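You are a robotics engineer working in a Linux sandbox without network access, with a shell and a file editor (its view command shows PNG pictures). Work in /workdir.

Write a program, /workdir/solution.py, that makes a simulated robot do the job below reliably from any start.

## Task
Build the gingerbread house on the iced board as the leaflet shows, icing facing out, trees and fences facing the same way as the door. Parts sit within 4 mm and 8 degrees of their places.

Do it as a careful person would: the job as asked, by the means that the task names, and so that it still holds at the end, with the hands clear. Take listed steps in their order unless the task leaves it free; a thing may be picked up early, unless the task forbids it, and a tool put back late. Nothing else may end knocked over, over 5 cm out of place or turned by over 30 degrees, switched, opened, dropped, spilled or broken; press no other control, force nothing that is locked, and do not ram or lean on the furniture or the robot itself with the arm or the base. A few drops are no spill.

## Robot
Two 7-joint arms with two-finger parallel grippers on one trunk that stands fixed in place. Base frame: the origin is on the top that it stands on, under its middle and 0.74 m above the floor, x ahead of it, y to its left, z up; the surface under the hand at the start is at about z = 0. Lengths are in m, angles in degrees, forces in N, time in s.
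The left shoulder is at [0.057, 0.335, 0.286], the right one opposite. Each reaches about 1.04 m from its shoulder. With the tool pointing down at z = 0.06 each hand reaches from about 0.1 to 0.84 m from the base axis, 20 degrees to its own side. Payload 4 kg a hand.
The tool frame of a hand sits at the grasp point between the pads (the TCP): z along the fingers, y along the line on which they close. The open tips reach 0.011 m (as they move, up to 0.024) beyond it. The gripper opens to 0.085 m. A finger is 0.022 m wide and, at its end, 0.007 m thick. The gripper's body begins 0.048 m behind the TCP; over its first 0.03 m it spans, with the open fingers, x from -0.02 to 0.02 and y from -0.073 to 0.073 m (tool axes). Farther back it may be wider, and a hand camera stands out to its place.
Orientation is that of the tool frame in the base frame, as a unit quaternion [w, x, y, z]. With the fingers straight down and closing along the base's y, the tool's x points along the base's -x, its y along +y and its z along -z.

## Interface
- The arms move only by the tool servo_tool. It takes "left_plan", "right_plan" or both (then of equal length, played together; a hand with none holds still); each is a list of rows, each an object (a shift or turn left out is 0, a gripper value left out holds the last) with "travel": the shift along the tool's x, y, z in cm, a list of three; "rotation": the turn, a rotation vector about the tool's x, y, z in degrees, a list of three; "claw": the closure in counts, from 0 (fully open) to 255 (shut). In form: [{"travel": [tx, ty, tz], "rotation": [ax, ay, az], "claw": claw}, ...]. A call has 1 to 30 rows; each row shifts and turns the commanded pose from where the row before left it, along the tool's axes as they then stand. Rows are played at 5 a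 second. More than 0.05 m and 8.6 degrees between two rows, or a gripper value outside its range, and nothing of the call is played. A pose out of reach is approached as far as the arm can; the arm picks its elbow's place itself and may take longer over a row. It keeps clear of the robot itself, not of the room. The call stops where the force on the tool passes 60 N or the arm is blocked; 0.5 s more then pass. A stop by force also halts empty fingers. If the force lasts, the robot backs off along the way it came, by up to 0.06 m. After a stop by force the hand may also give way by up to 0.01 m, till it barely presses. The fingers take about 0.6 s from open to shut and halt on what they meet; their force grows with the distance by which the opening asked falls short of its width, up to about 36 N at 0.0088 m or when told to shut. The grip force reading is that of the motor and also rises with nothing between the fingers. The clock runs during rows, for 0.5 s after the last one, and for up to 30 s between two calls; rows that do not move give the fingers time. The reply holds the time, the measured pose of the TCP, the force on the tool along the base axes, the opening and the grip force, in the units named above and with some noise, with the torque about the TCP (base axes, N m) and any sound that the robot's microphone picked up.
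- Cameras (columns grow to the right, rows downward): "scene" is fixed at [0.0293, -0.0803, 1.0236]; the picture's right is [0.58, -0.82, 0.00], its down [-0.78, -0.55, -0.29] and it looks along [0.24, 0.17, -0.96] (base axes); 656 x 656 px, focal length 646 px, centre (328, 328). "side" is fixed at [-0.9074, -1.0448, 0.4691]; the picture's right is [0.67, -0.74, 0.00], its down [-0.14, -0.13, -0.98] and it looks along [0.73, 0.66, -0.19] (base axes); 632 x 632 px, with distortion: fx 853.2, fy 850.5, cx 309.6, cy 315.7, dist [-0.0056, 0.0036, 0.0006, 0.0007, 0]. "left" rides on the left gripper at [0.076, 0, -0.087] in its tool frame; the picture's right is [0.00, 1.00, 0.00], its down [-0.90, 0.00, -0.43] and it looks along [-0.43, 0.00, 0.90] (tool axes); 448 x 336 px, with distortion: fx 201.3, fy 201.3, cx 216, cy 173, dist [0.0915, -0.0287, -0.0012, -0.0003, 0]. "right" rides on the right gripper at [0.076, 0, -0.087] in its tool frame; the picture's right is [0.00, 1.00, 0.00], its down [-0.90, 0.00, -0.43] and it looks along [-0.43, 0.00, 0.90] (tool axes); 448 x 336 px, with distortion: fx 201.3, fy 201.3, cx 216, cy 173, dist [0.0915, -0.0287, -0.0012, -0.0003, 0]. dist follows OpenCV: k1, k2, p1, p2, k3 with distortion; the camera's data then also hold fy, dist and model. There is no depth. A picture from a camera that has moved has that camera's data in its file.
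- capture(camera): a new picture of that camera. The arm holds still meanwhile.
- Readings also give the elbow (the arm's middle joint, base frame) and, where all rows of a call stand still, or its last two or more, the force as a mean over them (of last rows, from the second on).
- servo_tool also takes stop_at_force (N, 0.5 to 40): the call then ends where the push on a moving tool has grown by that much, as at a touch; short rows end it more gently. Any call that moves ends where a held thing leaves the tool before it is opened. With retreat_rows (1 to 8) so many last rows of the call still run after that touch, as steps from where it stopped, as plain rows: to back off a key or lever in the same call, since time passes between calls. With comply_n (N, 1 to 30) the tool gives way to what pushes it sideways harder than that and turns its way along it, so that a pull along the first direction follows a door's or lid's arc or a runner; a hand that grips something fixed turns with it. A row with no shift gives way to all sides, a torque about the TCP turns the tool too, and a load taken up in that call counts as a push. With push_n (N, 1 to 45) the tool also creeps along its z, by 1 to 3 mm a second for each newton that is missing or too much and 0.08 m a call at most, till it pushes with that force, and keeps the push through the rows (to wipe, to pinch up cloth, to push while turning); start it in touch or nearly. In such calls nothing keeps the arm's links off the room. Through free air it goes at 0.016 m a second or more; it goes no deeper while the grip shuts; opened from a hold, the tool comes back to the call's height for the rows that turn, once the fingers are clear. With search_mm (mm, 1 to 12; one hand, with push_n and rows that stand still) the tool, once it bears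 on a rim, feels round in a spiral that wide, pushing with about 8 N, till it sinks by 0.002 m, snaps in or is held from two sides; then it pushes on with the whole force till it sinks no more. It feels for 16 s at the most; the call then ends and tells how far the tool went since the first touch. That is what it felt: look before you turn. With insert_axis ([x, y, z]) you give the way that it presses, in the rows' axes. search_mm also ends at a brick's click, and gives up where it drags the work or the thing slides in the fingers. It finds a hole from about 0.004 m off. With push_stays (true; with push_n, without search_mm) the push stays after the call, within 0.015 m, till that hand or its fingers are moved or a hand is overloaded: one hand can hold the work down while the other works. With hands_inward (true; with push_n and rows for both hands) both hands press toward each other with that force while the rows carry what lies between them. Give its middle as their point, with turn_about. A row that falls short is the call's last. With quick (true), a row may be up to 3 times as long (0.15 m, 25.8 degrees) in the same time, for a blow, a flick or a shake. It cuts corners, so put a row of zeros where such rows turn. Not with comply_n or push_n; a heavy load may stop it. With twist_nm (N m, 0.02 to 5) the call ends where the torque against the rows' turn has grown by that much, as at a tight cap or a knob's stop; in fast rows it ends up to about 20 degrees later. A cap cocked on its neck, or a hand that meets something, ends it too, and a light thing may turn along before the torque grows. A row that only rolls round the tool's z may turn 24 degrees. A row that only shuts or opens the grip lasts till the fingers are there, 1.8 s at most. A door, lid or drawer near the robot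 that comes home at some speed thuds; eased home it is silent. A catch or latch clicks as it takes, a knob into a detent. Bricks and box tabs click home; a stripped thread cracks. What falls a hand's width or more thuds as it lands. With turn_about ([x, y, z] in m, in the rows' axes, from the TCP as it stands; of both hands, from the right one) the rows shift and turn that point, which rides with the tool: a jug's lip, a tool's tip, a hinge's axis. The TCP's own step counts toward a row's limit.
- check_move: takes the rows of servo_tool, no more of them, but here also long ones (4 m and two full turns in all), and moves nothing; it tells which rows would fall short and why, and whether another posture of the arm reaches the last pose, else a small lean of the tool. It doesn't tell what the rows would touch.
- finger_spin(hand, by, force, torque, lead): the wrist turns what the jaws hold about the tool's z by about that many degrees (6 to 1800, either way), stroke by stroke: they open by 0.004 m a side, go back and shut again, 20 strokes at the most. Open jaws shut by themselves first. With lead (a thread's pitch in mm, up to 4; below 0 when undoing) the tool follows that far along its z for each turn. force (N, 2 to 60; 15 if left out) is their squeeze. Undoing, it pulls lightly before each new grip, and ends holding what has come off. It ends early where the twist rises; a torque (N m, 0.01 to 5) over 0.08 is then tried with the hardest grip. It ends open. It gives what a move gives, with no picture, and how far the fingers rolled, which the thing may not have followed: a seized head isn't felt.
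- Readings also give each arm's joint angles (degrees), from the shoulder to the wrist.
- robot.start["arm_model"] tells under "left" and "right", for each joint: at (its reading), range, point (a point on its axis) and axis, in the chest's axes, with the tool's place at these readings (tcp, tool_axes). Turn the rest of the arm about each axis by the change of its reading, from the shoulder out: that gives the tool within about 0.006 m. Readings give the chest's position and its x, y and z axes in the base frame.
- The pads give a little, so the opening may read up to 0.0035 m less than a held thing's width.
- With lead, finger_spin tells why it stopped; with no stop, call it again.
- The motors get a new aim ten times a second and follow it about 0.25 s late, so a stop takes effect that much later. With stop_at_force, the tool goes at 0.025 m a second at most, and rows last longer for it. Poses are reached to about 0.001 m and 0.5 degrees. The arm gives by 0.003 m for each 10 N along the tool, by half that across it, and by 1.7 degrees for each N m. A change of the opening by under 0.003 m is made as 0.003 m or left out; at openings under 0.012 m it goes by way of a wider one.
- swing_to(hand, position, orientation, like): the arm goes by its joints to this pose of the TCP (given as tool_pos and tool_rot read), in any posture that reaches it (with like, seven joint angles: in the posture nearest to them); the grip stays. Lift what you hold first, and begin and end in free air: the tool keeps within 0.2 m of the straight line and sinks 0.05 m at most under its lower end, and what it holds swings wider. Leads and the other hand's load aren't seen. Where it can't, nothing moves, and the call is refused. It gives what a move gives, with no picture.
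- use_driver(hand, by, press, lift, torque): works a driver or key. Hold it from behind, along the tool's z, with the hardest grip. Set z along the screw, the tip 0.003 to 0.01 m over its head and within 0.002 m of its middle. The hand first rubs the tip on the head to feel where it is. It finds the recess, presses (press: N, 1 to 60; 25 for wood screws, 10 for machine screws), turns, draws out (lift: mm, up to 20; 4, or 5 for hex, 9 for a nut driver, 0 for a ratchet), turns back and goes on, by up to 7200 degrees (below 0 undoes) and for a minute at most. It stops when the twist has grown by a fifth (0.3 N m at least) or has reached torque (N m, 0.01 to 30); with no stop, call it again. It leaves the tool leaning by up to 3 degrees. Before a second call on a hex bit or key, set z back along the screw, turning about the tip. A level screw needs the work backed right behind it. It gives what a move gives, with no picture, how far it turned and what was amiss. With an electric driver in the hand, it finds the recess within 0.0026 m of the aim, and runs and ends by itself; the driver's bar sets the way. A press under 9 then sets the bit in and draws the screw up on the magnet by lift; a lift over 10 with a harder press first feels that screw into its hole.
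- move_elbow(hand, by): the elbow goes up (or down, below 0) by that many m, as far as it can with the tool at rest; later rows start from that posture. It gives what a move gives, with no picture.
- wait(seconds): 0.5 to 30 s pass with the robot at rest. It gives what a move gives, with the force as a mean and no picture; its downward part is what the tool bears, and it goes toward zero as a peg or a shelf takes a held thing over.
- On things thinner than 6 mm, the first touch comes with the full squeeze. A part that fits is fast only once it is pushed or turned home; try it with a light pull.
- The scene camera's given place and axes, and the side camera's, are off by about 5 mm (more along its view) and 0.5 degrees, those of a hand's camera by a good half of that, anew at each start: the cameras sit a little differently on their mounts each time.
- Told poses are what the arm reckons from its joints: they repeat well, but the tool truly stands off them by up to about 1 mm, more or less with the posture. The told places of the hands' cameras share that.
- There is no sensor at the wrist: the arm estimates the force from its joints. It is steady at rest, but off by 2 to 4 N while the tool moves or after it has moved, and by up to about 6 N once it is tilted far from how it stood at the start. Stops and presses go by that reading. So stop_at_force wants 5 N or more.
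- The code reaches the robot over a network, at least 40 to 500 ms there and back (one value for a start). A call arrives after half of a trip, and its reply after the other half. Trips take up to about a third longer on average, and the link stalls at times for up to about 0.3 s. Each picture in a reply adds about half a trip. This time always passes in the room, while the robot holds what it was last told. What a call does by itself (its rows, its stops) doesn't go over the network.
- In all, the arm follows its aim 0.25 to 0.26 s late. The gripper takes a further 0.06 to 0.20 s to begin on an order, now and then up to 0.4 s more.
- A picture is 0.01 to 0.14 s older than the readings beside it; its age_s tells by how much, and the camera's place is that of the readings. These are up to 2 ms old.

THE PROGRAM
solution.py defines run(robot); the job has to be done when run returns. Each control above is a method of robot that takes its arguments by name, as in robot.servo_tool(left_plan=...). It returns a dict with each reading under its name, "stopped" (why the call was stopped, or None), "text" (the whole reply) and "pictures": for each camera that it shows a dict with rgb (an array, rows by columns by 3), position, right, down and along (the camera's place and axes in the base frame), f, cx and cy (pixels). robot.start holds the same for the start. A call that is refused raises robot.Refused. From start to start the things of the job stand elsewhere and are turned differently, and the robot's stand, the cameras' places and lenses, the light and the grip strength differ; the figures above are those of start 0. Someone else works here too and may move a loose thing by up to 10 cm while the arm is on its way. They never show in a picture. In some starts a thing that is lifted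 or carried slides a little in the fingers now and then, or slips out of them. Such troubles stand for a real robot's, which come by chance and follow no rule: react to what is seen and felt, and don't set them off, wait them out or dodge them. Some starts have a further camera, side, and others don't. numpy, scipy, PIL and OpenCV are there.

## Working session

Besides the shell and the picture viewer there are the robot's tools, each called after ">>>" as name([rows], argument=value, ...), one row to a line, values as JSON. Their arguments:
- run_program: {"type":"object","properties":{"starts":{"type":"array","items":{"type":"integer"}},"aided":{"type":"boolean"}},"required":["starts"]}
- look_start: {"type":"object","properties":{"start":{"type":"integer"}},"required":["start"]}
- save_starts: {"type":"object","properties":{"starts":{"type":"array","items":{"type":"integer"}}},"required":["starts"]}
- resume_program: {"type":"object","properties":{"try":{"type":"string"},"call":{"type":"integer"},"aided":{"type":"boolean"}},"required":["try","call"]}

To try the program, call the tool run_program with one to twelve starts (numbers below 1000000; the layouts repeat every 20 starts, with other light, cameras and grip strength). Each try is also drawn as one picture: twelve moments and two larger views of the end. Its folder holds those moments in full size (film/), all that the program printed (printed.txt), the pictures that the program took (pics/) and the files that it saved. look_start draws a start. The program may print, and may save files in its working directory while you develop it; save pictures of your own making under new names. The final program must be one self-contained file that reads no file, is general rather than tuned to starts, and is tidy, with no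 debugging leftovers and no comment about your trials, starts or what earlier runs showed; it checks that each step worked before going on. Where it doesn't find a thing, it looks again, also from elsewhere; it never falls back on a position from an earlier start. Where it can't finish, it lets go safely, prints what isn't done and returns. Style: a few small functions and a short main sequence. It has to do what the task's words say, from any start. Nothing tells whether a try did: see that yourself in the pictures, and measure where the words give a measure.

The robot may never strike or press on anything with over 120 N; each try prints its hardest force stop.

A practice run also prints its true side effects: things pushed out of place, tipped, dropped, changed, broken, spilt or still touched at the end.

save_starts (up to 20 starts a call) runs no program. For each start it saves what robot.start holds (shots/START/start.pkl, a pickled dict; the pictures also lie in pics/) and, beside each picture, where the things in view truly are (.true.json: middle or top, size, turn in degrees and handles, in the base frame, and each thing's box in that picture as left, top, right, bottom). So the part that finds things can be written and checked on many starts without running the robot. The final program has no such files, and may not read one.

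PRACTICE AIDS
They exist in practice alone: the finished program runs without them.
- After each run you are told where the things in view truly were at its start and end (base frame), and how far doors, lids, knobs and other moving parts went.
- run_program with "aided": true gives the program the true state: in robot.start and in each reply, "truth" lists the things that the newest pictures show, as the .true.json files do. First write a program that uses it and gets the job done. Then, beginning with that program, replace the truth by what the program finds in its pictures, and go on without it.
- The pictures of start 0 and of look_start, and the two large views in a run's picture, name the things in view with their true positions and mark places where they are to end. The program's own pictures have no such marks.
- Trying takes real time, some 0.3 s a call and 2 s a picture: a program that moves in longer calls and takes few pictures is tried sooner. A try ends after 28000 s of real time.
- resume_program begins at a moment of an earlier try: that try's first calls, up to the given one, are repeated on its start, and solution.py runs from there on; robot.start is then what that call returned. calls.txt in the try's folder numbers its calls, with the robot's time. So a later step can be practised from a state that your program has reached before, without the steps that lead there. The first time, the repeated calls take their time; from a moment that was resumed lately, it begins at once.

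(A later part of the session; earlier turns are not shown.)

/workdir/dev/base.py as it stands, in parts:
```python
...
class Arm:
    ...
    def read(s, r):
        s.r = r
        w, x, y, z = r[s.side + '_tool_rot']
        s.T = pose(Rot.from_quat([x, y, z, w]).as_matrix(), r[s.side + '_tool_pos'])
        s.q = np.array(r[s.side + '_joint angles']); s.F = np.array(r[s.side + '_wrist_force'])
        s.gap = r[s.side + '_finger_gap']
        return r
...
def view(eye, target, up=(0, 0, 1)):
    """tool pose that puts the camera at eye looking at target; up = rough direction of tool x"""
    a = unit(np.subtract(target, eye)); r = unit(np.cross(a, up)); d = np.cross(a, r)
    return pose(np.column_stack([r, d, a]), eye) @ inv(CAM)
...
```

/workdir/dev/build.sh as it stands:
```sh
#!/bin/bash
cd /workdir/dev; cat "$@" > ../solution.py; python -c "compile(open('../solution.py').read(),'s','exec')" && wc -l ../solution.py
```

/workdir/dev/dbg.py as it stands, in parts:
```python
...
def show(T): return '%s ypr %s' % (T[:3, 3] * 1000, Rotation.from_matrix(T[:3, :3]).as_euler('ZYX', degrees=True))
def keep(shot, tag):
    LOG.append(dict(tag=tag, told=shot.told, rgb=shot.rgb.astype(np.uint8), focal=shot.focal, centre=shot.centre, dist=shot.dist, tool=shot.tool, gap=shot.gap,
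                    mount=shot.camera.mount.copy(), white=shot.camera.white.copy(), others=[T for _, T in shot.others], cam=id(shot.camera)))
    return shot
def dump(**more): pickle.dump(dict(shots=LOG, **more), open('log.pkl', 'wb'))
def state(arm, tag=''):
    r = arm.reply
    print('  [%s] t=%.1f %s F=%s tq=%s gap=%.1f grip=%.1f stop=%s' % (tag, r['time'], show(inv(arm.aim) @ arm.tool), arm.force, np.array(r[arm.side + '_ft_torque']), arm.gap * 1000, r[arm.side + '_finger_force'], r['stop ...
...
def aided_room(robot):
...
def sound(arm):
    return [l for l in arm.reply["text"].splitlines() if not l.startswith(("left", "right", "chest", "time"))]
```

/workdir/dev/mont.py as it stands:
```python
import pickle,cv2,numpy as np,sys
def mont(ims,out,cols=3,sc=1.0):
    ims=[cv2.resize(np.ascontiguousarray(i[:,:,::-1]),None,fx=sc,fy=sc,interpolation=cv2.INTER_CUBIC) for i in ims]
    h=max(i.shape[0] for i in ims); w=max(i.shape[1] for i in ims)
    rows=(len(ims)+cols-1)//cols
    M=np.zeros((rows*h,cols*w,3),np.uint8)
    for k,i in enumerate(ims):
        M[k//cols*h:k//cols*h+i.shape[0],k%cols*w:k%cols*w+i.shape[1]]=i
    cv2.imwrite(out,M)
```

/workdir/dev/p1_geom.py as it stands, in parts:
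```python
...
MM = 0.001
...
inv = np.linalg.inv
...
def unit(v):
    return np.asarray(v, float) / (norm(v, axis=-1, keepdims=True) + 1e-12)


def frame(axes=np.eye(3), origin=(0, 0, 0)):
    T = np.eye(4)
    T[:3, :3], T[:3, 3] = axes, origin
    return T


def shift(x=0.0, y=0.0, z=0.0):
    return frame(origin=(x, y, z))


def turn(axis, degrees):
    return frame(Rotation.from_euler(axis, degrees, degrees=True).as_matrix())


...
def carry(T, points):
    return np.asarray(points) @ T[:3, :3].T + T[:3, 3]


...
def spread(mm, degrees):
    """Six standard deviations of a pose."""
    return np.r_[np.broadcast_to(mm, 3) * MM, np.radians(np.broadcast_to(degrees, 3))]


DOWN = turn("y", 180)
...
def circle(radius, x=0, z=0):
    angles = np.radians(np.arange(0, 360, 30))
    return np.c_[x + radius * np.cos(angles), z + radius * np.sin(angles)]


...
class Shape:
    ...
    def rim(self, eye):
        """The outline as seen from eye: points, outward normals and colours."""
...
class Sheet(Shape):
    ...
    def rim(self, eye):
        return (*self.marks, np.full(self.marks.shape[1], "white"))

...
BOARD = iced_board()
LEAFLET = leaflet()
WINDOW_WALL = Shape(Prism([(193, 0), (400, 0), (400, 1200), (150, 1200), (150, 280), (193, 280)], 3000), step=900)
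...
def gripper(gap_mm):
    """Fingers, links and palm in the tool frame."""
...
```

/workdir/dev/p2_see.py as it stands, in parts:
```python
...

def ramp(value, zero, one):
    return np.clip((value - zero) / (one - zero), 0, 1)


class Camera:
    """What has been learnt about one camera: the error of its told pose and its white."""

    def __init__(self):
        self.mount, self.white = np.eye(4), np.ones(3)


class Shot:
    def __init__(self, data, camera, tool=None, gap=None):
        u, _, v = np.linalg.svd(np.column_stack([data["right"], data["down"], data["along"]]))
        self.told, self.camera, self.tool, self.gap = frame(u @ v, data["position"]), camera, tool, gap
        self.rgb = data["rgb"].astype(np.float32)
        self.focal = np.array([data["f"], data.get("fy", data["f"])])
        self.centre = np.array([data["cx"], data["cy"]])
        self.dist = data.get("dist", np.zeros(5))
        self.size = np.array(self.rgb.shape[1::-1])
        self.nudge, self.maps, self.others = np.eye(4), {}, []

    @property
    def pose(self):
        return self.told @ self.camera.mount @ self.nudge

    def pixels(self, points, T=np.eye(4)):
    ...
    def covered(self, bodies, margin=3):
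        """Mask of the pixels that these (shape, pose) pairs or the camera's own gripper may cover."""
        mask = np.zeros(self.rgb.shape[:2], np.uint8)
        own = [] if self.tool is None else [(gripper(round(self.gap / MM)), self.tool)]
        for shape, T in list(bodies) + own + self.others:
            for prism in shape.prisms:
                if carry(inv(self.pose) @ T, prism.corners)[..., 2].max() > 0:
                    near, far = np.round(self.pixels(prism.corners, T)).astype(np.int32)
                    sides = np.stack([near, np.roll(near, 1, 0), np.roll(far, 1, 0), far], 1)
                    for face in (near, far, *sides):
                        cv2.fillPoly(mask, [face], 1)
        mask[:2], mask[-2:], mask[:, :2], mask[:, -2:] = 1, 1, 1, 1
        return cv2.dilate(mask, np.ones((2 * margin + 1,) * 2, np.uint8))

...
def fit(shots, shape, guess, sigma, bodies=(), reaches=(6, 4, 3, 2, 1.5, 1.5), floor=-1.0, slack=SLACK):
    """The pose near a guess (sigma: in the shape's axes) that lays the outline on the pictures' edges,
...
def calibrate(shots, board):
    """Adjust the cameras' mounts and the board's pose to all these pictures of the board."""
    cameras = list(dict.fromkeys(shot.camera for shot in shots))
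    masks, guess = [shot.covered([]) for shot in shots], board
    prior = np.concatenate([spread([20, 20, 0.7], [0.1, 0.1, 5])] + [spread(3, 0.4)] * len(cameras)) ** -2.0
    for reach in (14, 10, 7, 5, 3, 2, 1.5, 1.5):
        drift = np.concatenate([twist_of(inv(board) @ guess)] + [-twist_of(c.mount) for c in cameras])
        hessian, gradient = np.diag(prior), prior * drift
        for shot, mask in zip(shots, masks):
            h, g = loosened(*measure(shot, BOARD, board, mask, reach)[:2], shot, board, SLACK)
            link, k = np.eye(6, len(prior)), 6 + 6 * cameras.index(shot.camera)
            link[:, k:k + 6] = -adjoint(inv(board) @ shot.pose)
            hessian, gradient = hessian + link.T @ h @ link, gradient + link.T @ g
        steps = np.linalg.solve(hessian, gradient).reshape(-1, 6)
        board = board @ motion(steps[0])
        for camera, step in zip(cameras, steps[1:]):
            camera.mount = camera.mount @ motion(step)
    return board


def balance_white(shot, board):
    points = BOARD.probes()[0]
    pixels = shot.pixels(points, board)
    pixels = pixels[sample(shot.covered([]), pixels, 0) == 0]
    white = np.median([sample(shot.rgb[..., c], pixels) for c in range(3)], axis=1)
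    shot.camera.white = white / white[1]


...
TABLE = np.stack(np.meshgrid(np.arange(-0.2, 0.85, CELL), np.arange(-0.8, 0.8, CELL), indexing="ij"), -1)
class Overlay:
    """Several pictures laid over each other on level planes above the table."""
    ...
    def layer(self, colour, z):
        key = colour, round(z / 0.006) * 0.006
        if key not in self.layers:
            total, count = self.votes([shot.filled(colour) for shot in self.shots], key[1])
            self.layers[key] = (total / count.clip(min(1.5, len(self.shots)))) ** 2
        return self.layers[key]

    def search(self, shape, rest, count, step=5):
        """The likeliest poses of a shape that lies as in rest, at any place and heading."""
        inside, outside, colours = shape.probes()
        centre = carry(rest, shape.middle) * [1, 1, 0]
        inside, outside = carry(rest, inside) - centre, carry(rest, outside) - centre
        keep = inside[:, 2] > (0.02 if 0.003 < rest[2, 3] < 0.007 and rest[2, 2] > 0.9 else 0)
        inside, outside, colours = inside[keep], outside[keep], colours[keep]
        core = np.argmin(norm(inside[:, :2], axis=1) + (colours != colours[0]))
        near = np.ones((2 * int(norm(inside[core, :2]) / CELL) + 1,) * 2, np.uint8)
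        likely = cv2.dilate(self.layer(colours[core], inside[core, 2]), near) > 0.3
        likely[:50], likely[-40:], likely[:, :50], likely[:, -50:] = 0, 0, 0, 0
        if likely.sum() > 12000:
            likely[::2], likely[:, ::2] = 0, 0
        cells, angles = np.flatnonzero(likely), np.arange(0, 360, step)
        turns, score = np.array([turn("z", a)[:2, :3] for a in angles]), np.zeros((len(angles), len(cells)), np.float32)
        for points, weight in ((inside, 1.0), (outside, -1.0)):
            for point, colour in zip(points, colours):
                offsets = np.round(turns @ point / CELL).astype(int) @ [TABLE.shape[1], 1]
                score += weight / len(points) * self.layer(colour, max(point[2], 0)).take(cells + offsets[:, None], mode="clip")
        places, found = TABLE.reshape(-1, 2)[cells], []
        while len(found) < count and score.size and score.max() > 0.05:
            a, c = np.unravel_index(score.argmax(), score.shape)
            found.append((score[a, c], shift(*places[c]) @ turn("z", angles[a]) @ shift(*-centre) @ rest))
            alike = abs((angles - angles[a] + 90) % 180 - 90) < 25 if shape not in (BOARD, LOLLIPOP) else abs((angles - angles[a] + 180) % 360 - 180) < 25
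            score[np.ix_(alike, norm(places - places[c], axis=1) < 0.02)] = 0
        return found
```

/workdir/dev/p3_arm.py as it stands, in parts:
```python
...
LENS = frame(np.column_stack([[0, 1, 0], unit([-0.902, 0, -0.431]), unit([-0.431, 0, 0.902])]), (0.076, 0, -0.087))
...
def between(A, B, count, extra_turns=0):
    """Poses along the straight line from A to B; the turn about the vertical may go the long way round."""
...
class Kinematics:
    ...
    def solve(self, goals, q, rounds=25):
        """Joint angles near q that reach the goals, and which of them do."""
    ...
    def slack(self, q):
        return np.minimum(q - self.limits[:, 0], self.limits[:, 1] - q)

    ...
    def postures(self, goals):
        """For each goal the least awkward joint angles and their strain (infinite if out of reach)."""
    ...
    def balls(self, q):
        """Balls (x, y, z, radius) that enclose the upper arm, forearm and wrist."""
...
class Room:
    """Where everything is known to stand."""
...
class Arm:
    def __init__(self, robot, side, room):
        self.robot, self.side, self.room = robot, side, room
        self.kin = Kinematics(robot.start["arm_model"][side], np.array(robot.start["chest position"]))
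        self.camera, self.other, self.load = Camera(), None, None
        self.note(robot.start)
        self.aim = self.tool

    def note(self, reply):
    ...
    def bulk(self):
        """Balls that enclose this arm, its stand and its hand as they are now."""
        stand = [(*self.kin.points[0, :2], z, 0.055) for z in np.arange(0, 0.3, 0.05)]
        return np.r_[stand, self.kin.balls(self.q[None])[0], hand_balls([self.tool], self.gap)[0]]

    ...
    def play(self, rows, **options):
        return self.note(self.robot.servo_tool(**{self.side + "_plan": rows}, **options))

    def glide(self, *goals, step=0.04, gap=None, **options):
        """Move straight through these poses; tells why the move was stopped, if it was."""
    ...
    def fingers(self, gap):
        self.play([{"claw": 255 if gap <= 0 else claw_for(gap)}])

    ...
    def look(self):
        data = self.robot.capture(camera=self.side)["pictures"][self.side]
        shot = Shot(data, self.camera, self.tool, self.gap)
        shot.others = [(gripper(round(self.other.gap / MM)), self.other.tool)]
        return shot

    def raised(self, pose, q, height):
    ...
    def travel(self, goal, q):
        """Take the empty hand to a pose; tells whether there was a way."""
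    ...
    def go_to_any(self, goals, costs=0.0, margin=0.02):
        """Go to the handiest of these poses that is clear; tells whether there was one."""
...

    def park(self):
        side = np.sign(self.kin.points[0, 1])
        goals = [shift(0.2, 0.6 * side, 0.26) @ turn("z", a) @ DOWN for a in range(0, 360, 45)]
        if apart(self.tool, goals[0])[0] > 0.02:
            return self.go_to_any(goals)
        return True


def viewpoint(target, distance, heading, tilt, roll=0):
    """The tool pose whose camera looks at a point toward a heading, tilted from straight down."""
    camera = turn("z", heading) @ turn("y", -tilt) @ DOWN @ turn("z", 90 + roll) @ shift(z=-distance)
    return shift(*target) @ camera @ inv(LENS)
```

```bash
cd /workdir/runs/007_start0; sed -n 1,54p printed.txt | cut -c1-140
```

```text
window gable0 True
  [around] t=21.1 [ 0.41 -0.17  0.2 ] ypr [ 0.11 -0.08  0.08] F=[ 0.1 -0.6 -2. ] tq=[0.26 0.01 0.09] gap=24.8 grip=0.0 stop=None
233 asked 7.33 gap 7.6 grip 0.1 [ 0.2 -0.5 -1.9] []
234 asked 7.00 gap 7.6 grip 0.1 [ 0.2 -0.6 -1.9] []
235 asked 6.67 gap 7.1 grip 0.1 [ 0.3 -0.6 -1.9] []
236 asked 6.33 gap 7.1 grip 2.4 [ 0.4 -0.6 -2. ] []
237 asked 6.00 gap 6.9 grip 3.1 [ 0.6 -1.1 -2.2] []
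238 asked 5.67 gap 6.9 grip 3.5 [ 0.8 -0.9 -1.3] []
239 asked 5.33 gap 6.9 grip 4.0 [ 1.1 -0.4 -0.7] []
240 asked 5.00 gap 6.9 grip 4.3 [ 0.5  0.2 -0.3] []
241 asked 4.67 gap 6.0 grip 29.5 [ 0.   0.3 -1.3] ['heard: crash']
242 asked 4.33 gap 4.1 grip 0.1 [ 0.   0.3 -1.3] []
243 asked 4.00 gap 4.1 grip 0.0 [ 0.   0.3 -1.3] []
244 asked 3.67 gap 4.1 grip 0.0 [ 0.1  0.3 -1.3] []
245 asked 3.33 gap 4.1 grip 0.1 [ 0.   0.3 -1.3] []
246 asked 3.00 gap 2.0 grip 0.1 [ 0.   0.4 -1.3] []
247 asked 2.67 gap 2.0 grip 0.0 [ 0.1  0.3 -1.4] []
248 asked 2.33 gap 2.4 grip 0.2 [ 0.1  0.3 -1.3] []
249 asked 2.00 gap 2.8 grip 0.2 [ 0.   0.3 -1.3] []
250 asked 1.67 gap 2.0 grip 0.1 [ 0.1  0.3 -1.3] []
251 asked 1.33 gap 0.0 grip 29.0 [ 0.   0.3 -1.3] []
252 asked 1.00 gap 0.0 grip 28.6 [ 0.   0.3 -1.3] []
253 asked 0.67 gap 0.0 grip 29.0 [ 0.   0.4 -1.3] []
254 asked 0.33 gap 0.0 grip 28.9 [-0.8 -0.2 -1. ] []
255 asked 0.00 gap 0.0 grip 28.8 [-0.8 -0.2 -1. ] []
biscuit fence1 True
  [around] t=89.6 [-0.18 -0.14  0.5 ] ypr [ 0.07 -0.07  0.32] F=[0.3 0.2 1.2] tq=[-0.16 -0.11  0.07] gap=24.4 grip=0.0 stop=None
233 asked 7.33 gap 7.1 grip 0.1 [0.7 0.3 1.3] []
235 asked 6.67 gap 6.9 grip 0.7 [0.7 0.3 1.4] []
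237 asked 6.00 gap 6.9 grip 2.7 [0.7 0.3 1.3] []
239 asked 5.33 gap 6.9 grip 4.5 [0.7 0.3 1.5] []
241 asked 4.67 gap 4.1 grip 0.1 [0.7 0.3 1.3] ['heard: crash', 'stopped in row 3 (right hand): the held thing left the tool; the commanded p
243 asked 4.00 gap 4.1 grip 0.0 [0.6 0.2 1.3] []
245 asked 3.33 gap 4.1 grip 0.1 [0.7 0.3 1.4] []
247 asked 2.67 gap 2.0 grip 0.1 [0.6 0.3 1.3] []
249 asked 2.00 gap 2.0 grip 0.0 [0.6 0.3 1.4] []
251 asked 1.33 gap 0.0 grip 28.7 [0.6 0.3 1.4] []
253 asked 0.67 gap 0.0 grip 28.2 [0.6 0.4 1.4] []
255 asked 0.00 gap 0.0 grip 28.7 [0.5 0.4 1.4] []
roof slab1 False
  [around] t=135.3 [ -2.65   1.63 -99.8 ] ypr [-0.01  0.6   0.16] F=[-0.1 -0.3 -1. ] tq=[ 0.15 -0.08  0.05] gap=85.3 grip=0.0 stop=None
56 asked 66.33 gap 66.4 grip 0.1 [-0.2 -0.5 -0.9] []
58 asked 65.67 gap 66.4 grip 0.0 [-0.2 -0.5 -0.9] []
60 asked 65.00 gap 65.2 grip 0.1 [-0.2 -0.5 -0.9] []
62 asked 64.33 gap 64.4 grip 0.1 [-0.1 -0.5 -0.9] []
64 asked 63.67 gap 64.4 grip 0.0 [-0.1 -0.5 -0.9] []
66 asked 63.00 gap 63.1 grip 0.0 [-0.1 -0.5 -0.9] []
68 asked 62.33 gap 62.4 grip 0.1 [-0.1 -0.6 -0.9] []
70 asked 61.67 gap 62.4 grip 0.0 [-0.1 -0.5 -0.8] []
72 asked 61.00 gap 61.2 grip 0.2 [-0.1 -0.5 -0.9] []
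74 asked 60.33 gap 60.3 grip 0.2 [-0.1 -0.5 -0.8] []
76 asked 59.67 gap 60.3 grip 0.0 [-0.2 -0.5 -0.9] []
78 asked 59.00 gap 59.2 grip 0.0 [-0.1 -0.5 -0.9] []
80 asked 58.33 gap 58.4 grip 0.1 [-0.2 -0.5 -0.8] []
```

```bash
cd /workdir/dev; cat >> dbg.py <<'E'
def tr(arm, name):
    return [(t['centre'], t['yaw'], t['tilt']) for t in arm.reply.get("truth", []) if t["name"] == name]
def haul(arm, B):
    for extra in (0, 1, -1):
        way = between(arm.aim, B, 40, extra)
        q = arm.q[None]; worst = 999
        for P in way:
            q, ok = arm.kin.solve(P[None], q, 4); worst = min(worst, arm.kin.slack(q).min() if ok[0] else -1)
        if worst > 3: break
    arm.glide(*way[3::4])
E
cat > e6.py <<'E'


def run(robot):
    room, L, R, things = aided_room(robot)
    board = shift(0.34658, 0.00843, 0.018) @ turn("z", -92.65)
    R.park()
    arm = L
    name, place = "door gable0", shift(0, -0.01, -0.012)
    T = room.pose(name)
    g = shift(z=0.095) @ DOWN
    q, s = arm.kin.postures(np.array([T @ g]))
    arm.fingers(0.025)
    print(arm.travel(shift(z=0.05) @ T @ g, q[0]))
    arm.glide(T @ g); state(arm, 'around')
    arm.play([{"claw": 238}, {}, {}]); state(arm, 'grip')
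    arm.glide(shift(z=0.02) @ T @ g, step=0.005); state(arm, 'lift')
    arm.glide(shift(z=0.125) @ T @ g); state(arm, 'up')
    goal = board @ place @ g
    haul(arm, shift(z=0.125) @ goal); state(arm, 'over')
    arm.glide(shift(z=0.03) @ goal)
    keep(arm.look(), 'hover')
    arm.note(robot.wait(seconds=0.5))
    print(tr(arm, "door gable"), 'want', (board @ place)[:3, 3])
    for dx, dy in ((0, 0), (0, 0.5), (0, -0.5), (0, 1), (0, -1), (0, 1.5), (0, -1.5), (0, 2), (0, -2), (1, 0), (-1, 0), (2, 0), (-2, 0)):
        G = board @ place @ shift(dx * MM, dy * MM) @ g
        arm.glide(shift(z=0.016) @ G)
        z0 = tr(arm, "door gable")[0][0][2] - 0.0524 - 0.018
        f0 = arm.force
        print('offset', dx, dy, 'bottom above the top by %.1f' % (z0 * 1000), tr(arm, "door gable"))
        stop = arm.glide(shift(z=-z0 - 0.0035) @ arm.aim, step=0.002)
        print('    at', show(inv(board @ place) @ arm.tool @ inv(g)), 'dF', arm.force - f0, 'gap', arm.gap, 'grip', arm.reply['left_finger_force'], tr(arm, "door gable"), sound(arm))
        arm.glide(shift(z=0.02) @ G)
    dump()
E
./build.sh p1_geom.py p2_see.py p3_arm.py dbg.py e6.py
```

```text
820 ../solution.py
```

>>> run_program(starts=[0], aided=true)

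```text
start 0: the program ran to its end; ended at 73 s after 51 calls; force stops 0; side effects: gin front is still touched; picture: runs/008_start0/film.png
truly, at the start (base frame, m): iced board middle [0.346, 0.009, 0.009], turned -93.0 degrees; door gable middle [0.467, 0.25, 0.059], turned -86.0 degrees; window gable middle [0.458, 0.39, 0.059], turned -86.0 degrees; gingerbread wall middle [0.399, 0.386, 0.038], turned -86.0 degrees; biscuit tree middle [0.42, -0.17, 0.041], turned -115.0 degrees; biscuit fence middle [0.353, -0.169, 0.025], turned -115.0 degrees; gingerbread wall middle [0.407, 0.246, 0.038], turned -86.0 degrees; biscuit tree middle [0.387, -0.238, 0.041], turned -115.0 degrees; biscuit fence middle [0.311, -0.26, 0.025], turned -115.0 degrees; red lollipop middle [0.184, -0.1, 0.008], turned 176.0 degrees; roof slab middle [0.218, 0.361, 0.012], turned -126.0 degrees; roof slab middle [0.193, 0.206, 0.012], turned -164.0 degrees; biscuit chimney middle [0.487, -0.165, 0.019], turned -147.0 degrees; gingerbread leaflet middle [0.629, 0.02, 0.133], turned -90.0 degrees; biscuit rack middle [0.433, 0.318, 0.009], turned -86.0 degrees; biscuit rack middle [0.359, -0.227, 0.009], turned -115.0 degrees
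truly, at the end (base frame, m): iced board middle [0.346, 0.009, 0.009], turned -93.0 degrees; door gable middle [0.337, 0.011, 0.085], turned -93.0 degrees; window gable middle [0.458, 0.39, 0.059], turned -86.0 degrees; gingerbread wall middle [0.399, 0.386, 0.038], turned -86.0 degrees; biscuit tree middle [0.42, -0.17, 0.041], turned -115.0 degrees; biscuit fence middle [0.353, -0.169, 0.025], turned -115.0 degrees; gingerbread wall middle [0.407, 0.246, 0.038], turned -86.0 degrees; biscuit tree middle [0.387, -0.238, 0.041], turned -115.0 degrees; biscuit fence middle [0.311, -0.26, 0.025], turned -115.0 degrees; red lollipop middle [0.184, -0.1, 0.008], turned 176.0 degrees; roof slab middle [0.218, 0.361, 0.012], turned -126.0 degrees; roof slab middle [0.193, 0.206, 0.012], turned -164.0 degrees; biscuit chimney middle [0.487, -0.165, 0.019], turned -147.0 degrees; piston rod middle [0.275, -0.49, 0.05], turned -90.0 degrees; biscuit rack middle [0.359, -0.227, 0.009], turned -115.0 degrees; gingerbread leaflet middle [0.629, 0.02, 0.133], turned -90.0 degrees
 -0.2] gap 0.0069 grip 3.7 [([0.336, 0.009, 0.067], -93.0, 0)] []
offset 0 0.5 bottom above the top by 4.6 [([0.338, 0.01, 0.075], -93.0, 0)]
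    at [-0.2   1.24  7.9 ] ypr [0.22 0.08 0.08] dF [-1.3  1.8 -1.1] gap 0.0069 grip 3.5 [([0.337, 0.009, 0.067], -93.0, 1)] []
offset 0 -0.5 bottom above the top by 4.6 [([0.336, 0.009, 0.075], -93.0, 0)]
    at [-0.12 -0.46  8.5 ] ypr [0.22 0.08 0.08] dF [-0.1  0.4  0.5] gap 0.0069 grip 3.3 [([0.336, 0.009, 0.067], -93.0, 0)] []
offset 0 1 bottom above the top by 4.6 [([0.338, 0.009, 0.075], -93.0, 0)]
    at [ 0.32  1.79 10.1 ] ypr [0.22 0.   0.16] dF [-0.3  0.   4.7] gap 0.0069 grip 3.9 [([0.338, 0.009, 0.071], -93.0, 0)] []
offset 0 -1 bottom above the top by 6.6 [([0.336, 0.01, 0.077], -93.0, 0)]
    at [-0.39 -0.97  5.5 ] ypr [0.22 0.08 0.08] dF [ 0.  -0.1  2.2] gap 0.0069 grip 3.2 [([0.336, 0.01, 0.066], -93.0, 1)] []
offset 0 1.5 bottom above the top by 6.6 [([0.339, 0.01, 0.077], -93.0, 0)]
    at [0.12 1.79 7.9 ] ypr [0.22 0.   0.16] dF [-0.1  0.6  5. ] gap 0.0069 grip 4.6 [([0.338, 0.01, 0.071], -93.0, 1)] []
offset 0 -1.5 bottom above the top by 8.6 [([0.335, 0.01, 0.079], -93.0, 0)]
    at [-0.28 -1.37  4.1 ] ypr [0.22 0.08 0.08] dF [-1.  -1.4 -0.1] gap 0.0069 grip 3.5 [([0.335, 0.01, 0.067], -93.0, 1)] []
offset 0 2 bottom above the top by 7.6 [([0.339, 0.009, 0.078], -93.0, 0)]
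    at [0.06 2.88 6.8 ] ypr [0.22 0.   0.16] dF [ 0.7 -0.1  5.2] gap 0.0069 grip 3.9 [([0.339, 0.01, 0.071], -93.0, 0)] []
offset 0 -2 bottom above the top by 9.6 [([0.335, 0.01, 0.08], -93.0, 0)]
    at [ 0.17 -1.58  4.8 ] ypr [0.06 0.   0.  ] dF [-1.2  0.2  4.2] gap 0.0069 grip 3.6 [([0.335, 0.01, 0.071], -93.0, 1)] []
offset 1 0 bottom above the top by 11.6 [([0.336, 0.009, 0.082], -93.0, 0)]
    at [ 0.47 -0.13  0.9 ] ypr [0.22 0.08 0.08] dF [-0.5 -0.9  0.8] gap 0.0069 grip 3.5 [([0.336, 0.009, 0.066], -93.0, 0)] []
offset -1 0 bottom above the top by 11.6 [([0.337, 0.011, 0.082], -93.0, 0)]
    at [-1.09 -0.44  0.  ] ypr [ 0.22  0.   -0.  ] dF [ 0.3  1.1 -0.8] gap 0.0069 grip 3.7 [([0.336, 0.011, 0.066], -93.0, 1)] []
offset 2 0 bottom above the top by 10.6 [([0.337, 0.008, 0.081], -93.0, 1)]
    at [ 1.6  -0.12  1.9 ] ypr [ 0.22  0.   -0.  ] dF [-0.3  1.2  0.1] gap 0.0069 grip 3.6 [([0.337, 0.008, 0.068], -93.0, 4)] []
offset -2 0 bottom above the top by 10.6 [([0.337, 0.012, 0.081], -93.0, 4)]
    at [-1.91  0.02  1.  ] ypr [ 0.22  0.   -0.  ] dF [ 0.3 -1.1  1.2] gap 0.0069 grip 3.9 [([0.337, 0.011, 0.067], -93.0, 5)] []
```

```bash
cd /workdir/runs/008_start0; cut -c1-220 printed.txt | head -12
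```

```text
True
  [around] t=20.6 [-0.59 -0.14  0.6 ] ypr [0.27 0.17 0.16] F=[ 1.4 -0.4 -1. ] tq=[-0.06  0.14  0.02] gap=24.8 grip=0.0 stop=None
  [grip] t=21.9 [-0.42  0.27  0.3 ] ypr [-0.21  0.08  0.08] F=[ 1.  -0.3 -0.7] tq=[0.03 0.16 0.02] gap=6.9 grip=3.2 stop=None
  [lift] t=23.4 [ 0.11 -0.09 -0.4 ] ypr [-0.21  0.08  0.08] F=[ 0.  -2.9 -1.3] tq=[0.37 0.09 0.04] gap=6.9 grip=3.8 stop=None
  [up] t=24.6 [ 0.51 -0.16 -0.3 ] ypr [-0.21  0.25  0.07] F=[-0.1  0.  -0.9] tq=[0.03 0.04 0.11] gap=6.9 grip=3.5 stop=None
  [over] t=27.2 [-0.45 -1.17 -0.2 ] ypr [-0.06  0.24 -0.08] F=[ 0.9  0.  -2.4] tq=[0.08 0.14 0.04] gap=6.9 grip=3.3 stop=None
[([0.337, 0.009, 0.089], -93.0, 0)] want [0.34 0.01 0.01]
offset 0 0 bottom above the top by 4.6 [([0.337, 0.009, 0.075], -93.0, 0)]
    at [-0.13 -0.16  7.5 ] ypr [0.22 0.08 0.08] dF [-0.9 -0.2 -0.2] gap 0.0069 grip 3.7 [([0.336, 0.009, 0.067], -93.0, 0)] []
offset 0 0.5 bottom above the top by 4.6 [([0.338, 0.01, 0.075], -93.0, 0)]
    at [-0.2   1.24  7.9 ] ypr [0.22 0.08 0.08] dF [-1.3  1.8 -1.1] gap 0.0069 grip 3.5 [([0.337, 0.009, 0.067], -93.0, 1)] []
offset 0 -0.5 bottom above the top by 4.6 [([0.336, 0.009, 0.075], -93.0, 0)]
```

```bash
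cd /workdir/dev; python - <<'E'
import pickle
from mont import mont
mont([pickle.load(open(f'../shots/{i}/start.pkl','rb'))['pictures']['scene']['rgb'] for i in (10,13,17,2,12,8)],'../v/a.png',3,0.8)
E
```

```text
(no output)
```

View /workdir/v/a.png

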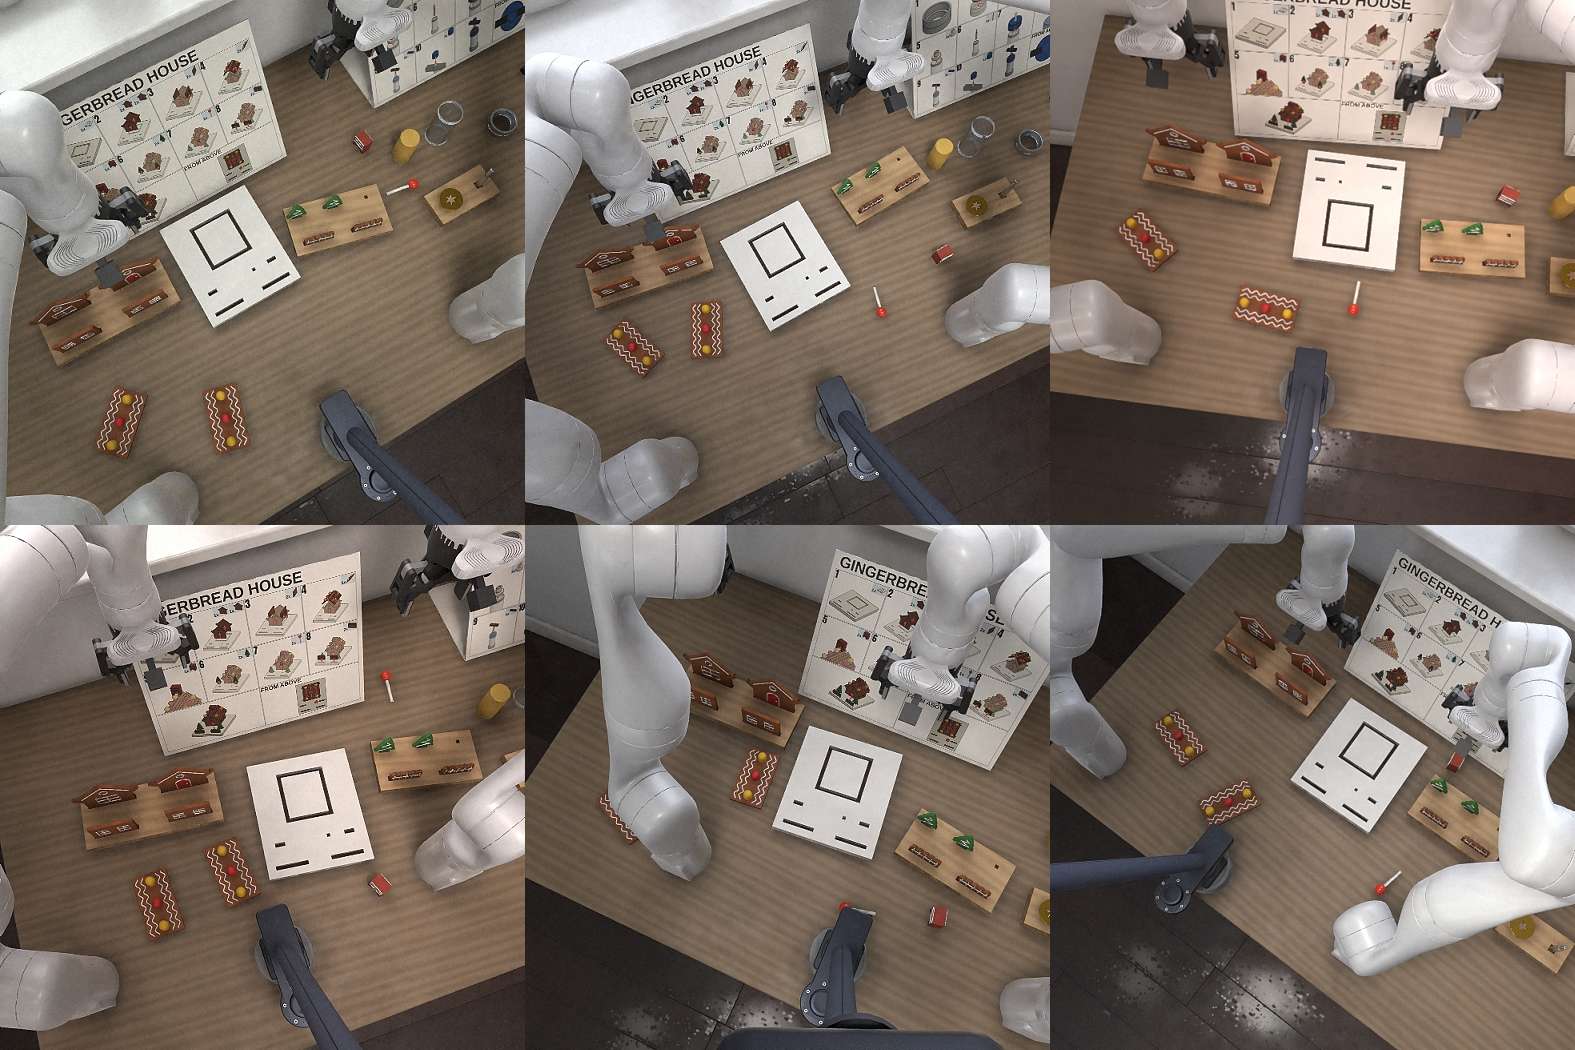

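```bash
cd /workdir/dev; python - <<'E'
s=open('p2_see.py').read()
s=s.replace('''        self.nudge, self.maps, self.others = np.eye(4), {}, []
''','''        self.nudge, self.maps, self.others, self.balls = np.eye(4), {}, [], np.zeros((0, 4))
''')
s=s.replace('''        mask[:2], mask[-2:]''','''        depth = carry(inv(self.pose), self.balls[:, :3])[:, 2]
        for ball in self.balls[depth > self.balls[:, 3]]:
            cv2.fillConvexPoly(mask, cv2.convexHull(self.pixels(ball[:3] + ball[3] * SPHERE).astype(np.int32)), 1)
        mask[:2], mask[-2:]''')
s=s.replace('''def ramp(value''','''SPHERE = unit(np.indices((3, 3, 3)).reshape(3, -1).T - 1)


def ramp(value''')
s=s.replace('''def search(self, shape, rest, count, step=5):''','''def search(self, shape, rest, count, angles=np.arange(0, 360, 5), where=True):''')
s=s.replace('''likely = cv2.dilate(self.layer(colours[core], inside[core, 2]), near) > 0.3''','''likely = (cv2.dilate(self.layer(colours[core], inside[core, 2]), near) > 0.3) & where''')
s=s.replace('''cells, angles = np.flatnonzero(likely), np.arange(0, 360, step)''','''cells = np.flatnonzero(likely)''')
open('p2_see.py','w').write(s)
E
cat > t3.py <<'E'
import pickle,json,time
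exec(open('p1_geom.py').read()+open('p2_see.py').read()+open('p3_arm.py').read())
np.set_printoptions(precision=2,suppress=True,linewidth=200)
for i in range(20):
    class R: start=pickle.load(open(f'../shots/{i}/start.pkl','rb'))
    st=R.start; s=Shot(st['pictures']['scene'],Camera())
    s.balls=np.concatenate([Arm(R,k,None).bulk() for k in ('left','right')])
    th=json.load(open(f'../shots/{i}/pics/000_scene.true.json'))['things']
    tr=[t for t in th if t['name']=='gingerbread leaflet']
    b=[t for t in th if t['name']=='iced board'][0]
    t=time.time()
    F=[fit([s],BOARD,T,spread([9,9,.5],[.1,.1,5])) for _,T in Overlay([s]).search(BOARD,shift(z=.018),4)]
    board,sup=max(F,key=lambda f:f[1]); out='board %.2f %s'%(sup,((board[:3,3]-b['centre'])*1000)[:2].round())
    far=carry(board,BOARD.skin)[:,0].max()
    where=(TABLE[...,0]>far+0.05)&(abs(TABLE[...,1]-board[1,3])<0.3)
    F=Overlay([s],[(BOARD,board)]).search(LEAFLET,np.eye(4),3,np.arange(-12,13,2),where)
    for sc,T in F:
        T,sup=fit([s],LEAFLET,T,spread([9,9,2],[.5,.5,5]),[(BOARD,board)])
        out+=' | %.2f %.2f %s %.1f'%(sc,sup,((carry(T,LEAFLET.middle)-(tr[0]['centre'] if tr else 0))*1000)[:2].round(),np.degrees(np.arctan2(T[1,0],T[0,0])))
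    print(i,'%.1fs'%(time.time()-t),out)
E
python t3.py
```

```text
0 0.6s board 0.60 [-10.  -7.] | 0.45 0.75 [-6. -7.] 0.3 | 0.24 0.55 [-13.  -7.] 2.6 | 0.22 0.50 [ -4. -21.] 0.3
1 0.5s board 0.96 [ 2. 16.] | 0.42 1.00 [ 2. 16.] 0.2 | 0.23 0.51 [ 2. 31.] 0.1 | 0.23 0.53 [ 2. 82.] 0.1
2 0.5s board 1.00 [  8. -10.] | 0.45 1.00 [ 9. -9.] -2.1 | 0.26 0.52 [  7. -78.] -1.9 | 0.24 0.53 [  8. -38.] -1.9
3 0.4s board 1.00 [1. 2.] | 0.40 0.99 [5. 5.] 0.5 | 0.23 0.99 [5. 6.] 0.6 | 0.23 0.99 [5. 6.] 0.6
4 0.5s board 1.00 [8. 3.] | 0.39 1.00 [10.  4.] 0.2 | 0.27 0.79 [ 11. -32.] 0.1 | 0.25 0.70 [ 11. -64.] 0.1
5 0.5s board 1.00 [-0.  6.] | 0.36 1.00 [2. 6.] -0.3 | 0.28 0.59 [  3. -29.] -0.1 | 0.25 0.64 [ 4. 46.] -0.1
6 0.5s board 0.95 [-1.  1.] | 0.20 1.00 [-1.  1.] -0.4 | 0.19 0.71 [ -2. -81.] -0.4 | 0.18 0.63 [  -2. -142.] -0.4
7 0.5s board 1.00 [-2.  6.] | 0.32 1.00 [0. 5.] -1.0 | 0.19 0.43 [ -0. -74.] -1.2 | 0.18 0.49 [  4. 132.] -1.1
8 0.4s board 0.92 [-0. -4.] | 0.20 1.00 [ 0. -4.] -0.8 | 0.16 0.66 [  3. 169.] -0.8 | 0.15 0.73 [ 1. 13.] -0.8
9 0.6s board 0.76 [ 5. -3.] | 0.45 1.00 [ 7. -2.] 0.3 | 0.27 0.57 [  5. -20.] 0.2 | 0.26 0.59 [  5. 102.] 0.3
10 0.6s board 1.00 [-7.  9.] | 0.30 1.00 [624.  31.] 0.4 | 0.19 0.46 [ 625. -109.] 0.5 | 0.19 0.53 [624. -47.] 0.4
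11 0.5s board 1.00 [ 2. 10.] | 0.26 1.00 [6. 9.] -1.0 | 0.24 0.61 [  5. -70.] -0.9 | 0.22 0.64 [  5. -21.] -1.0
12 0.5s board 1.00 [5. 2.] | 0.42 1.00 [6. 1.] -0.5 | 0.21 0.51 [2. 1.] -1.1 | 0.21 0.99 [7. 1.] -0.5
13 0.5s board 1.00 [ 2. 14.] | 0.33 1.00 [635. -20.] -0.4 | 0.24 0.68 [635. -89.] -0.5 | 0.23 0.44 [ 634. -158.] -0.4
14 0.5s board 1.00 [4. 5.] | 0.40 1.00 [7. 9.] -0.1 | 0.23 0.48 [-5.  9.] 1.8 | 0.22 1.00 [8. 9.] -0.1
15 0.6s board 0.72 [-1. -8.] | 0.39 1.00 [-1. -9.] -0.2 | 0.26 0.36 [-23.  -4.] 6.6 | 0.22 0.52 [  -3. -135.] -0.3
16 0.5s board 1.00 [ 2. -2.] | 0.22 0.79 [ 2. 22.] 1.5 | 0.22 0.71 [  4. -35.] 1.5 | 0.21 1.00 [ 3. -1.] 1.5
17 0.6s board 0.92 [-6. -0.] | 0.30 1.00 [-5.  1.] 3.2 | 0.24 0.67 [-7. 30.] 3.2 | 0.22 0.54 [-12. 128.] 3.2
18 0.5s board 1.00 [-7.  8.] | 0.33 1.00 [-5.  9.] 0.8 | 0.23 0.59 [-5. 35.] 0.8 | 0.23 0.63 [-4. -9.] 0.8
19 0.5s board 1.00 [-2. -4.] | 0.19 0.53 [  2. 168.] -0.1 | 0.18 0.65 [  1. 112.] -0.1 | 0.18 1.00 [ 1. -3.] -0.1
```

```bash
cd /workdir/dev; cat > lib.py <<'E'
import pickle,json,time,sys
exec(open('/workdir/dev/p1_geom.py').read()+open('/workdir/dev/p2_see.py').read()+open('/workdir/dev/p3_arm.py').read())
from mont import mont
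np.set_printoptions(precision=2,suppress=True,linewidth=200)
def show(T): return '%s ypr %s'%(T[:3,3]*1000,Rotation.from_matrix(T[:3,:3]).as_euler('ZYX',degrees=True))
def draw(shot,items,sc=3,crop=None,mask=None):
    im=cv2.resize(shot.rgb.astype(np.uint8),None,fx=sc,fy=sc,interpolation=cv2.INTER_CUBIC)
    for shape,T in items:
        p=shot.pixels(shape.rim(carry(inv(T),shot.pose[:3,3]))[0],T)
        for q in (p+.5)*sc-.5: cv2.circle(im,tuple(int(round(a*4)) for a in q),4,(0,255,255),-1,cv2.LINE_AA,2)
    if mask is not None:
        m=cv2.resize(mask,None,fx=sc,fy=sc,interpolation=cv2.INTER_NEAREST); im[cv2.Canny(m*255,50,100)>0]=(255,0,255)
    if crop:
        c=(shot.pixels(items[0][0].middle,items[0][1])*sc).astype(int); c=np.clip(c,crop,np.array(im.shape[1::-1])-crop); im=im[c[1]-crop:c[1]+crop,c[0]-crop:c[0]+crop]
    return im
E
cat > t5.py <<'E'
exec(open('lib.py').read())
ims=[]
for i in (0,9,15):
    class R: start=pickle.load(open(f'../shots/{i}/start.pkl','rb'))
    s=Shot(R.start['pictures']['scene'],Camera())
    sc,T0=Overlay([s]).search(BOARD,shift(z=.018),4)[0]
    for sig in (spread([9,9,.5],[.1,.1,5]),spread([9,9,8],[.5,.5,5])):
        T,sup=fit([s],BOARD,T0,sig); print(i,sc,show(T0),show(T),sup)
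        ims.append(draw(s,[(BOARD,T)],2.5,260))
mont(ims[::2],'../v/a.png',3)
E
python t5.py
```

```text
0 0.6880627 [337.   1.  18.] ypr [-90.   0.   0.] [335.72   2.17  18.94] ypr [-92.14   0.02   0.06] 0.5983935742971888
0 0.6880627 [337.   1.  18.] ypr [-90.   0.   0.] [334.55   2.21  30.45] ypr [-92.33  -0.27   0.2 ] 1.0
9 0.85339093 [ 391. -131.   18.] ypr [-90.   0.   0.] [ 392.2  -133.32   17.21] ypr [-90.32   0.03  -0.05] 0.7630522088353414
9 0.85339093 [ 391. -131.   18.] ypr [-90.   0.   0.] [ 392.73 -133.2    10.13] ypr [-90.35  -0.03   0.39] 1.0
15 0.7423025 [331. -89.  18.] ypr [-85.   0.   0.] [335.05 -89.13  17.47] ypr [-84.67   0.04  -0.06] 0.7188755020080321
15 0.7423025 [331. -89.  18.] ypr [-85.   0.   0.] [335.64 -89.39   8.85] ypr [-84.72  -0.16  -0.12] 1.0
```

View /workdir/v/a.png

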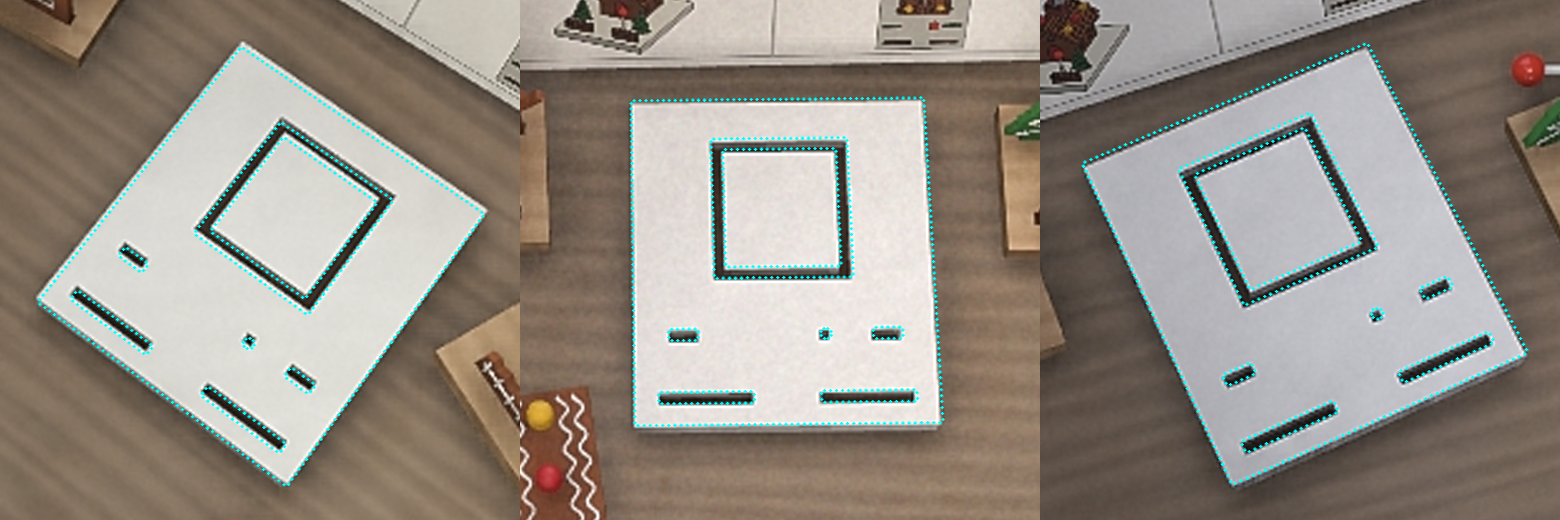

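```bash
cd /workdir/dev; python - <<'E'
s=open('p2_see.py').read()
s=s.replace('''    def __init__(self):
        self.mount, self.white = np.eye(4), np.ones(3)
''','''    def __init__(self, doubt):
        self.mount, self.doubt, self.white = np.eye(4), doubt, np.ones(3)
''')
s=s.replace("[spread(3, 0.4)] * len(cameras))","[c.doubt for c in cameras])")
s=s.replace("for reach in (14, 10, 7, 5, 3, 2, 1.5, 1.5):","for reach in (9, 7, 5, 3, 2, 1.5, 1.5):")
open('p2_see.py','w').write(s)
s=open('p3_arm.py').read()
s=s.replace("Camera(), None, None","Camera(spread(3, 0.4)), None, None")
s=s.replace('''        shot.others = [(gripper(round(self.other.gap / MM)), self.other.tool)]
''','''        shot.others = [(gripper(round(self.other.gap / MM)), self.other.tool)]
        shot.balls = np.r_[self.bulk()[:15], self.other.bulk()[:-4]]
''')
s=s.replace('''    camera = turn("z", heading) @ turn("y", -tilt) @ DOWN @ turn("z", 90 + roll) @ shift(z=-distance)
    return shift(*target) @ camera @ inv(LENS)''','''    sight = turn("z", heading) @ turn("y", -tilt) @ DOWN @ turn("z", 90 + roll) @ shift(z=-distance)
    return shift(*target) @ sight @ turn("x", -13) @ inv(LENS)''')
s=s.replace('''    def park(self):''','''    def view(self, target, distance, heading, tilt):
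        """A picture of a point, from as near to this direction as the room allows, or None."""
        options = np.array([(far, aside, steep, roll) for far in (0, 0.05) for aside in (0, 25, -25, 60, -60, 120, -120, 180)
                            for steep in (1, 0.4) for roll in (0, 90, 180, 270)])
        goals = [viewpoint(target, distance + far, heading + aside, tilt * steep, roll) for far, aside, steep, roll in options]
        costs = 20 * options[:, 0] + (abs(options[:, 1]) / 60 + 1 - options[:, 2]) * tilt / 20
        return self.look() if self.go_to_any(goals, costs) else None

    def park(self):''')
open('p3_arm.py','w').write(s)
s=open('dbg.py').read()
s=s.replace("others=[T for _, T in shot.others], cam","others=[T for _, T in shot.others], balls=shot.balls, nudge=shot.nudge, cam")
open('dbg.py','w').write(s)
E
cat > p4_site.py <<'E'


# ---------------------------------------------------------------- finding things

def best_match(shots, shape, guesses, sigma, bodies=()):
    """The best fitting pose from several first guesses, and the share of its outline that is met."""
    return max((fit(shots, shape, T, sigma, bodies) for _, T in guesses), key=lambda found: found[1], default=(None, 0))


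class Site:
    """The robot's arms and cameras, and the room as far as they have seen it."""

    def __init__(self, robot):
        self.robot, self.room, self.camera = robot, Room(), Camera(spread(8, 0.6))
        self.arms = [Arm(robot, side, self.room) for side in ("left", "right")]
        self.arms[0].other, self.arms[1].other = self.arms[::-1]

    def overview(self):
        shot = Shot(self.robot.capture(camera="scene")["pictures"]["scene"], self.camera)
        shot.balls = np.concatenate([arm.bulk() for arm in self.arms])
        return shot

    def find_leaflet(self, shot, board):
        behind = (TABLE[..., 0] > carry(board, BOARD.skin)[:, 0].max() + 0.05) & (abs(TABLE[..., 1] - board[1, 3]) < 0.35)
        guesses = Overlay([shot], [(BOARD, board)]).search(LEAFLET, np.eye(4), 5, np.arange(-16, 17, 2), behind)
        pose, support = best_match([shot], LEAFLET, guesses, spread([9, 9, 2], [0.5, 0.5, 5]), [(BOARD, board)])
        print("leaflet", show(pose), support)
        self.room.bodies.update(leaflet=(LEAFLET, pose), window=(WINDOW_WALL, pose))

    def survey(self):
        for arm in self.arms:
            arm.glide(frame(arm.tool[:3, :3], (min(arm.tool[0, 3], 0.36), arm.tool[1, 3], 0.29)))
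        for arm in self.arms:
            print("park", arm.park())
        scene = keep(self.overview(), "scene")
        seen, support = best_match([scene], BOARD, Overlay([scene]).search(BOARD, shift(z=0.018), 4), spread(9, [0.5, 0.5, 5]))
        print("board", show(seen), support)
        balance_white(scene, seen)
        self.find_leaflet(scene, seen)
        self.room.bodies["board"] = (BOARD, seen)
        near, wide = [], []
        for arm, side in zip(self.arms, (1, -1)):
            shots = [arm.view(seen[:3, 3], 0.22, -side * heading, tilt) for heading, tilt in ((90, 32), (45, 10), (-15, 32))]
            near += [keep(shot, "near") for shot in shots if shot]
            print(arm.side, [s is not None for s in shots], arm.reply["time"])
            shots = [arm.view((x, side * y, 0), 0.33, 0, 12) for x, y in ((0.17, 0.12), (0.42, 0.22), (0.42, 0.45), (0.17, 0.45))]
            wide += [keep(shot, "wide") for shot in shots if shot]
            print(arm.side, [s is not None for s in shots], arm.reply["time"], arm.park())
        board, support = best_match(near, BOARD, Overlay(near).search(BOARD, shift(z=0.018), 2), spread([9, 9, 1], [0.1, 0.1, 5]))
        print("board", show(board), support)
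        self.camera.mount = inv(scene.told) @ board @ inv(seen) @ scene.told
        board = calibrate([scene] + near + wide, board)
        print("board", show(board), [show(c.mount) for c in (self.camera, self.arms[0].camera, self.arms[1].camera)])
E
cat > e7.py <<'E'


def run(robot):
    site = Site(robot)
    try:
        site.survey()
    finally:
        dump(bodies={n: T for n, (s, T) in site.room.bodies.items()}, mounts=[c.mount for c in (site.camera, site.arms[0].camera, site.arms[1].camera)])
E
./build.sh p1_geom.py p2_see.py p3_arm.py p4_site.py dbg.py e7.py
```

```text
863 ../solution.py
```

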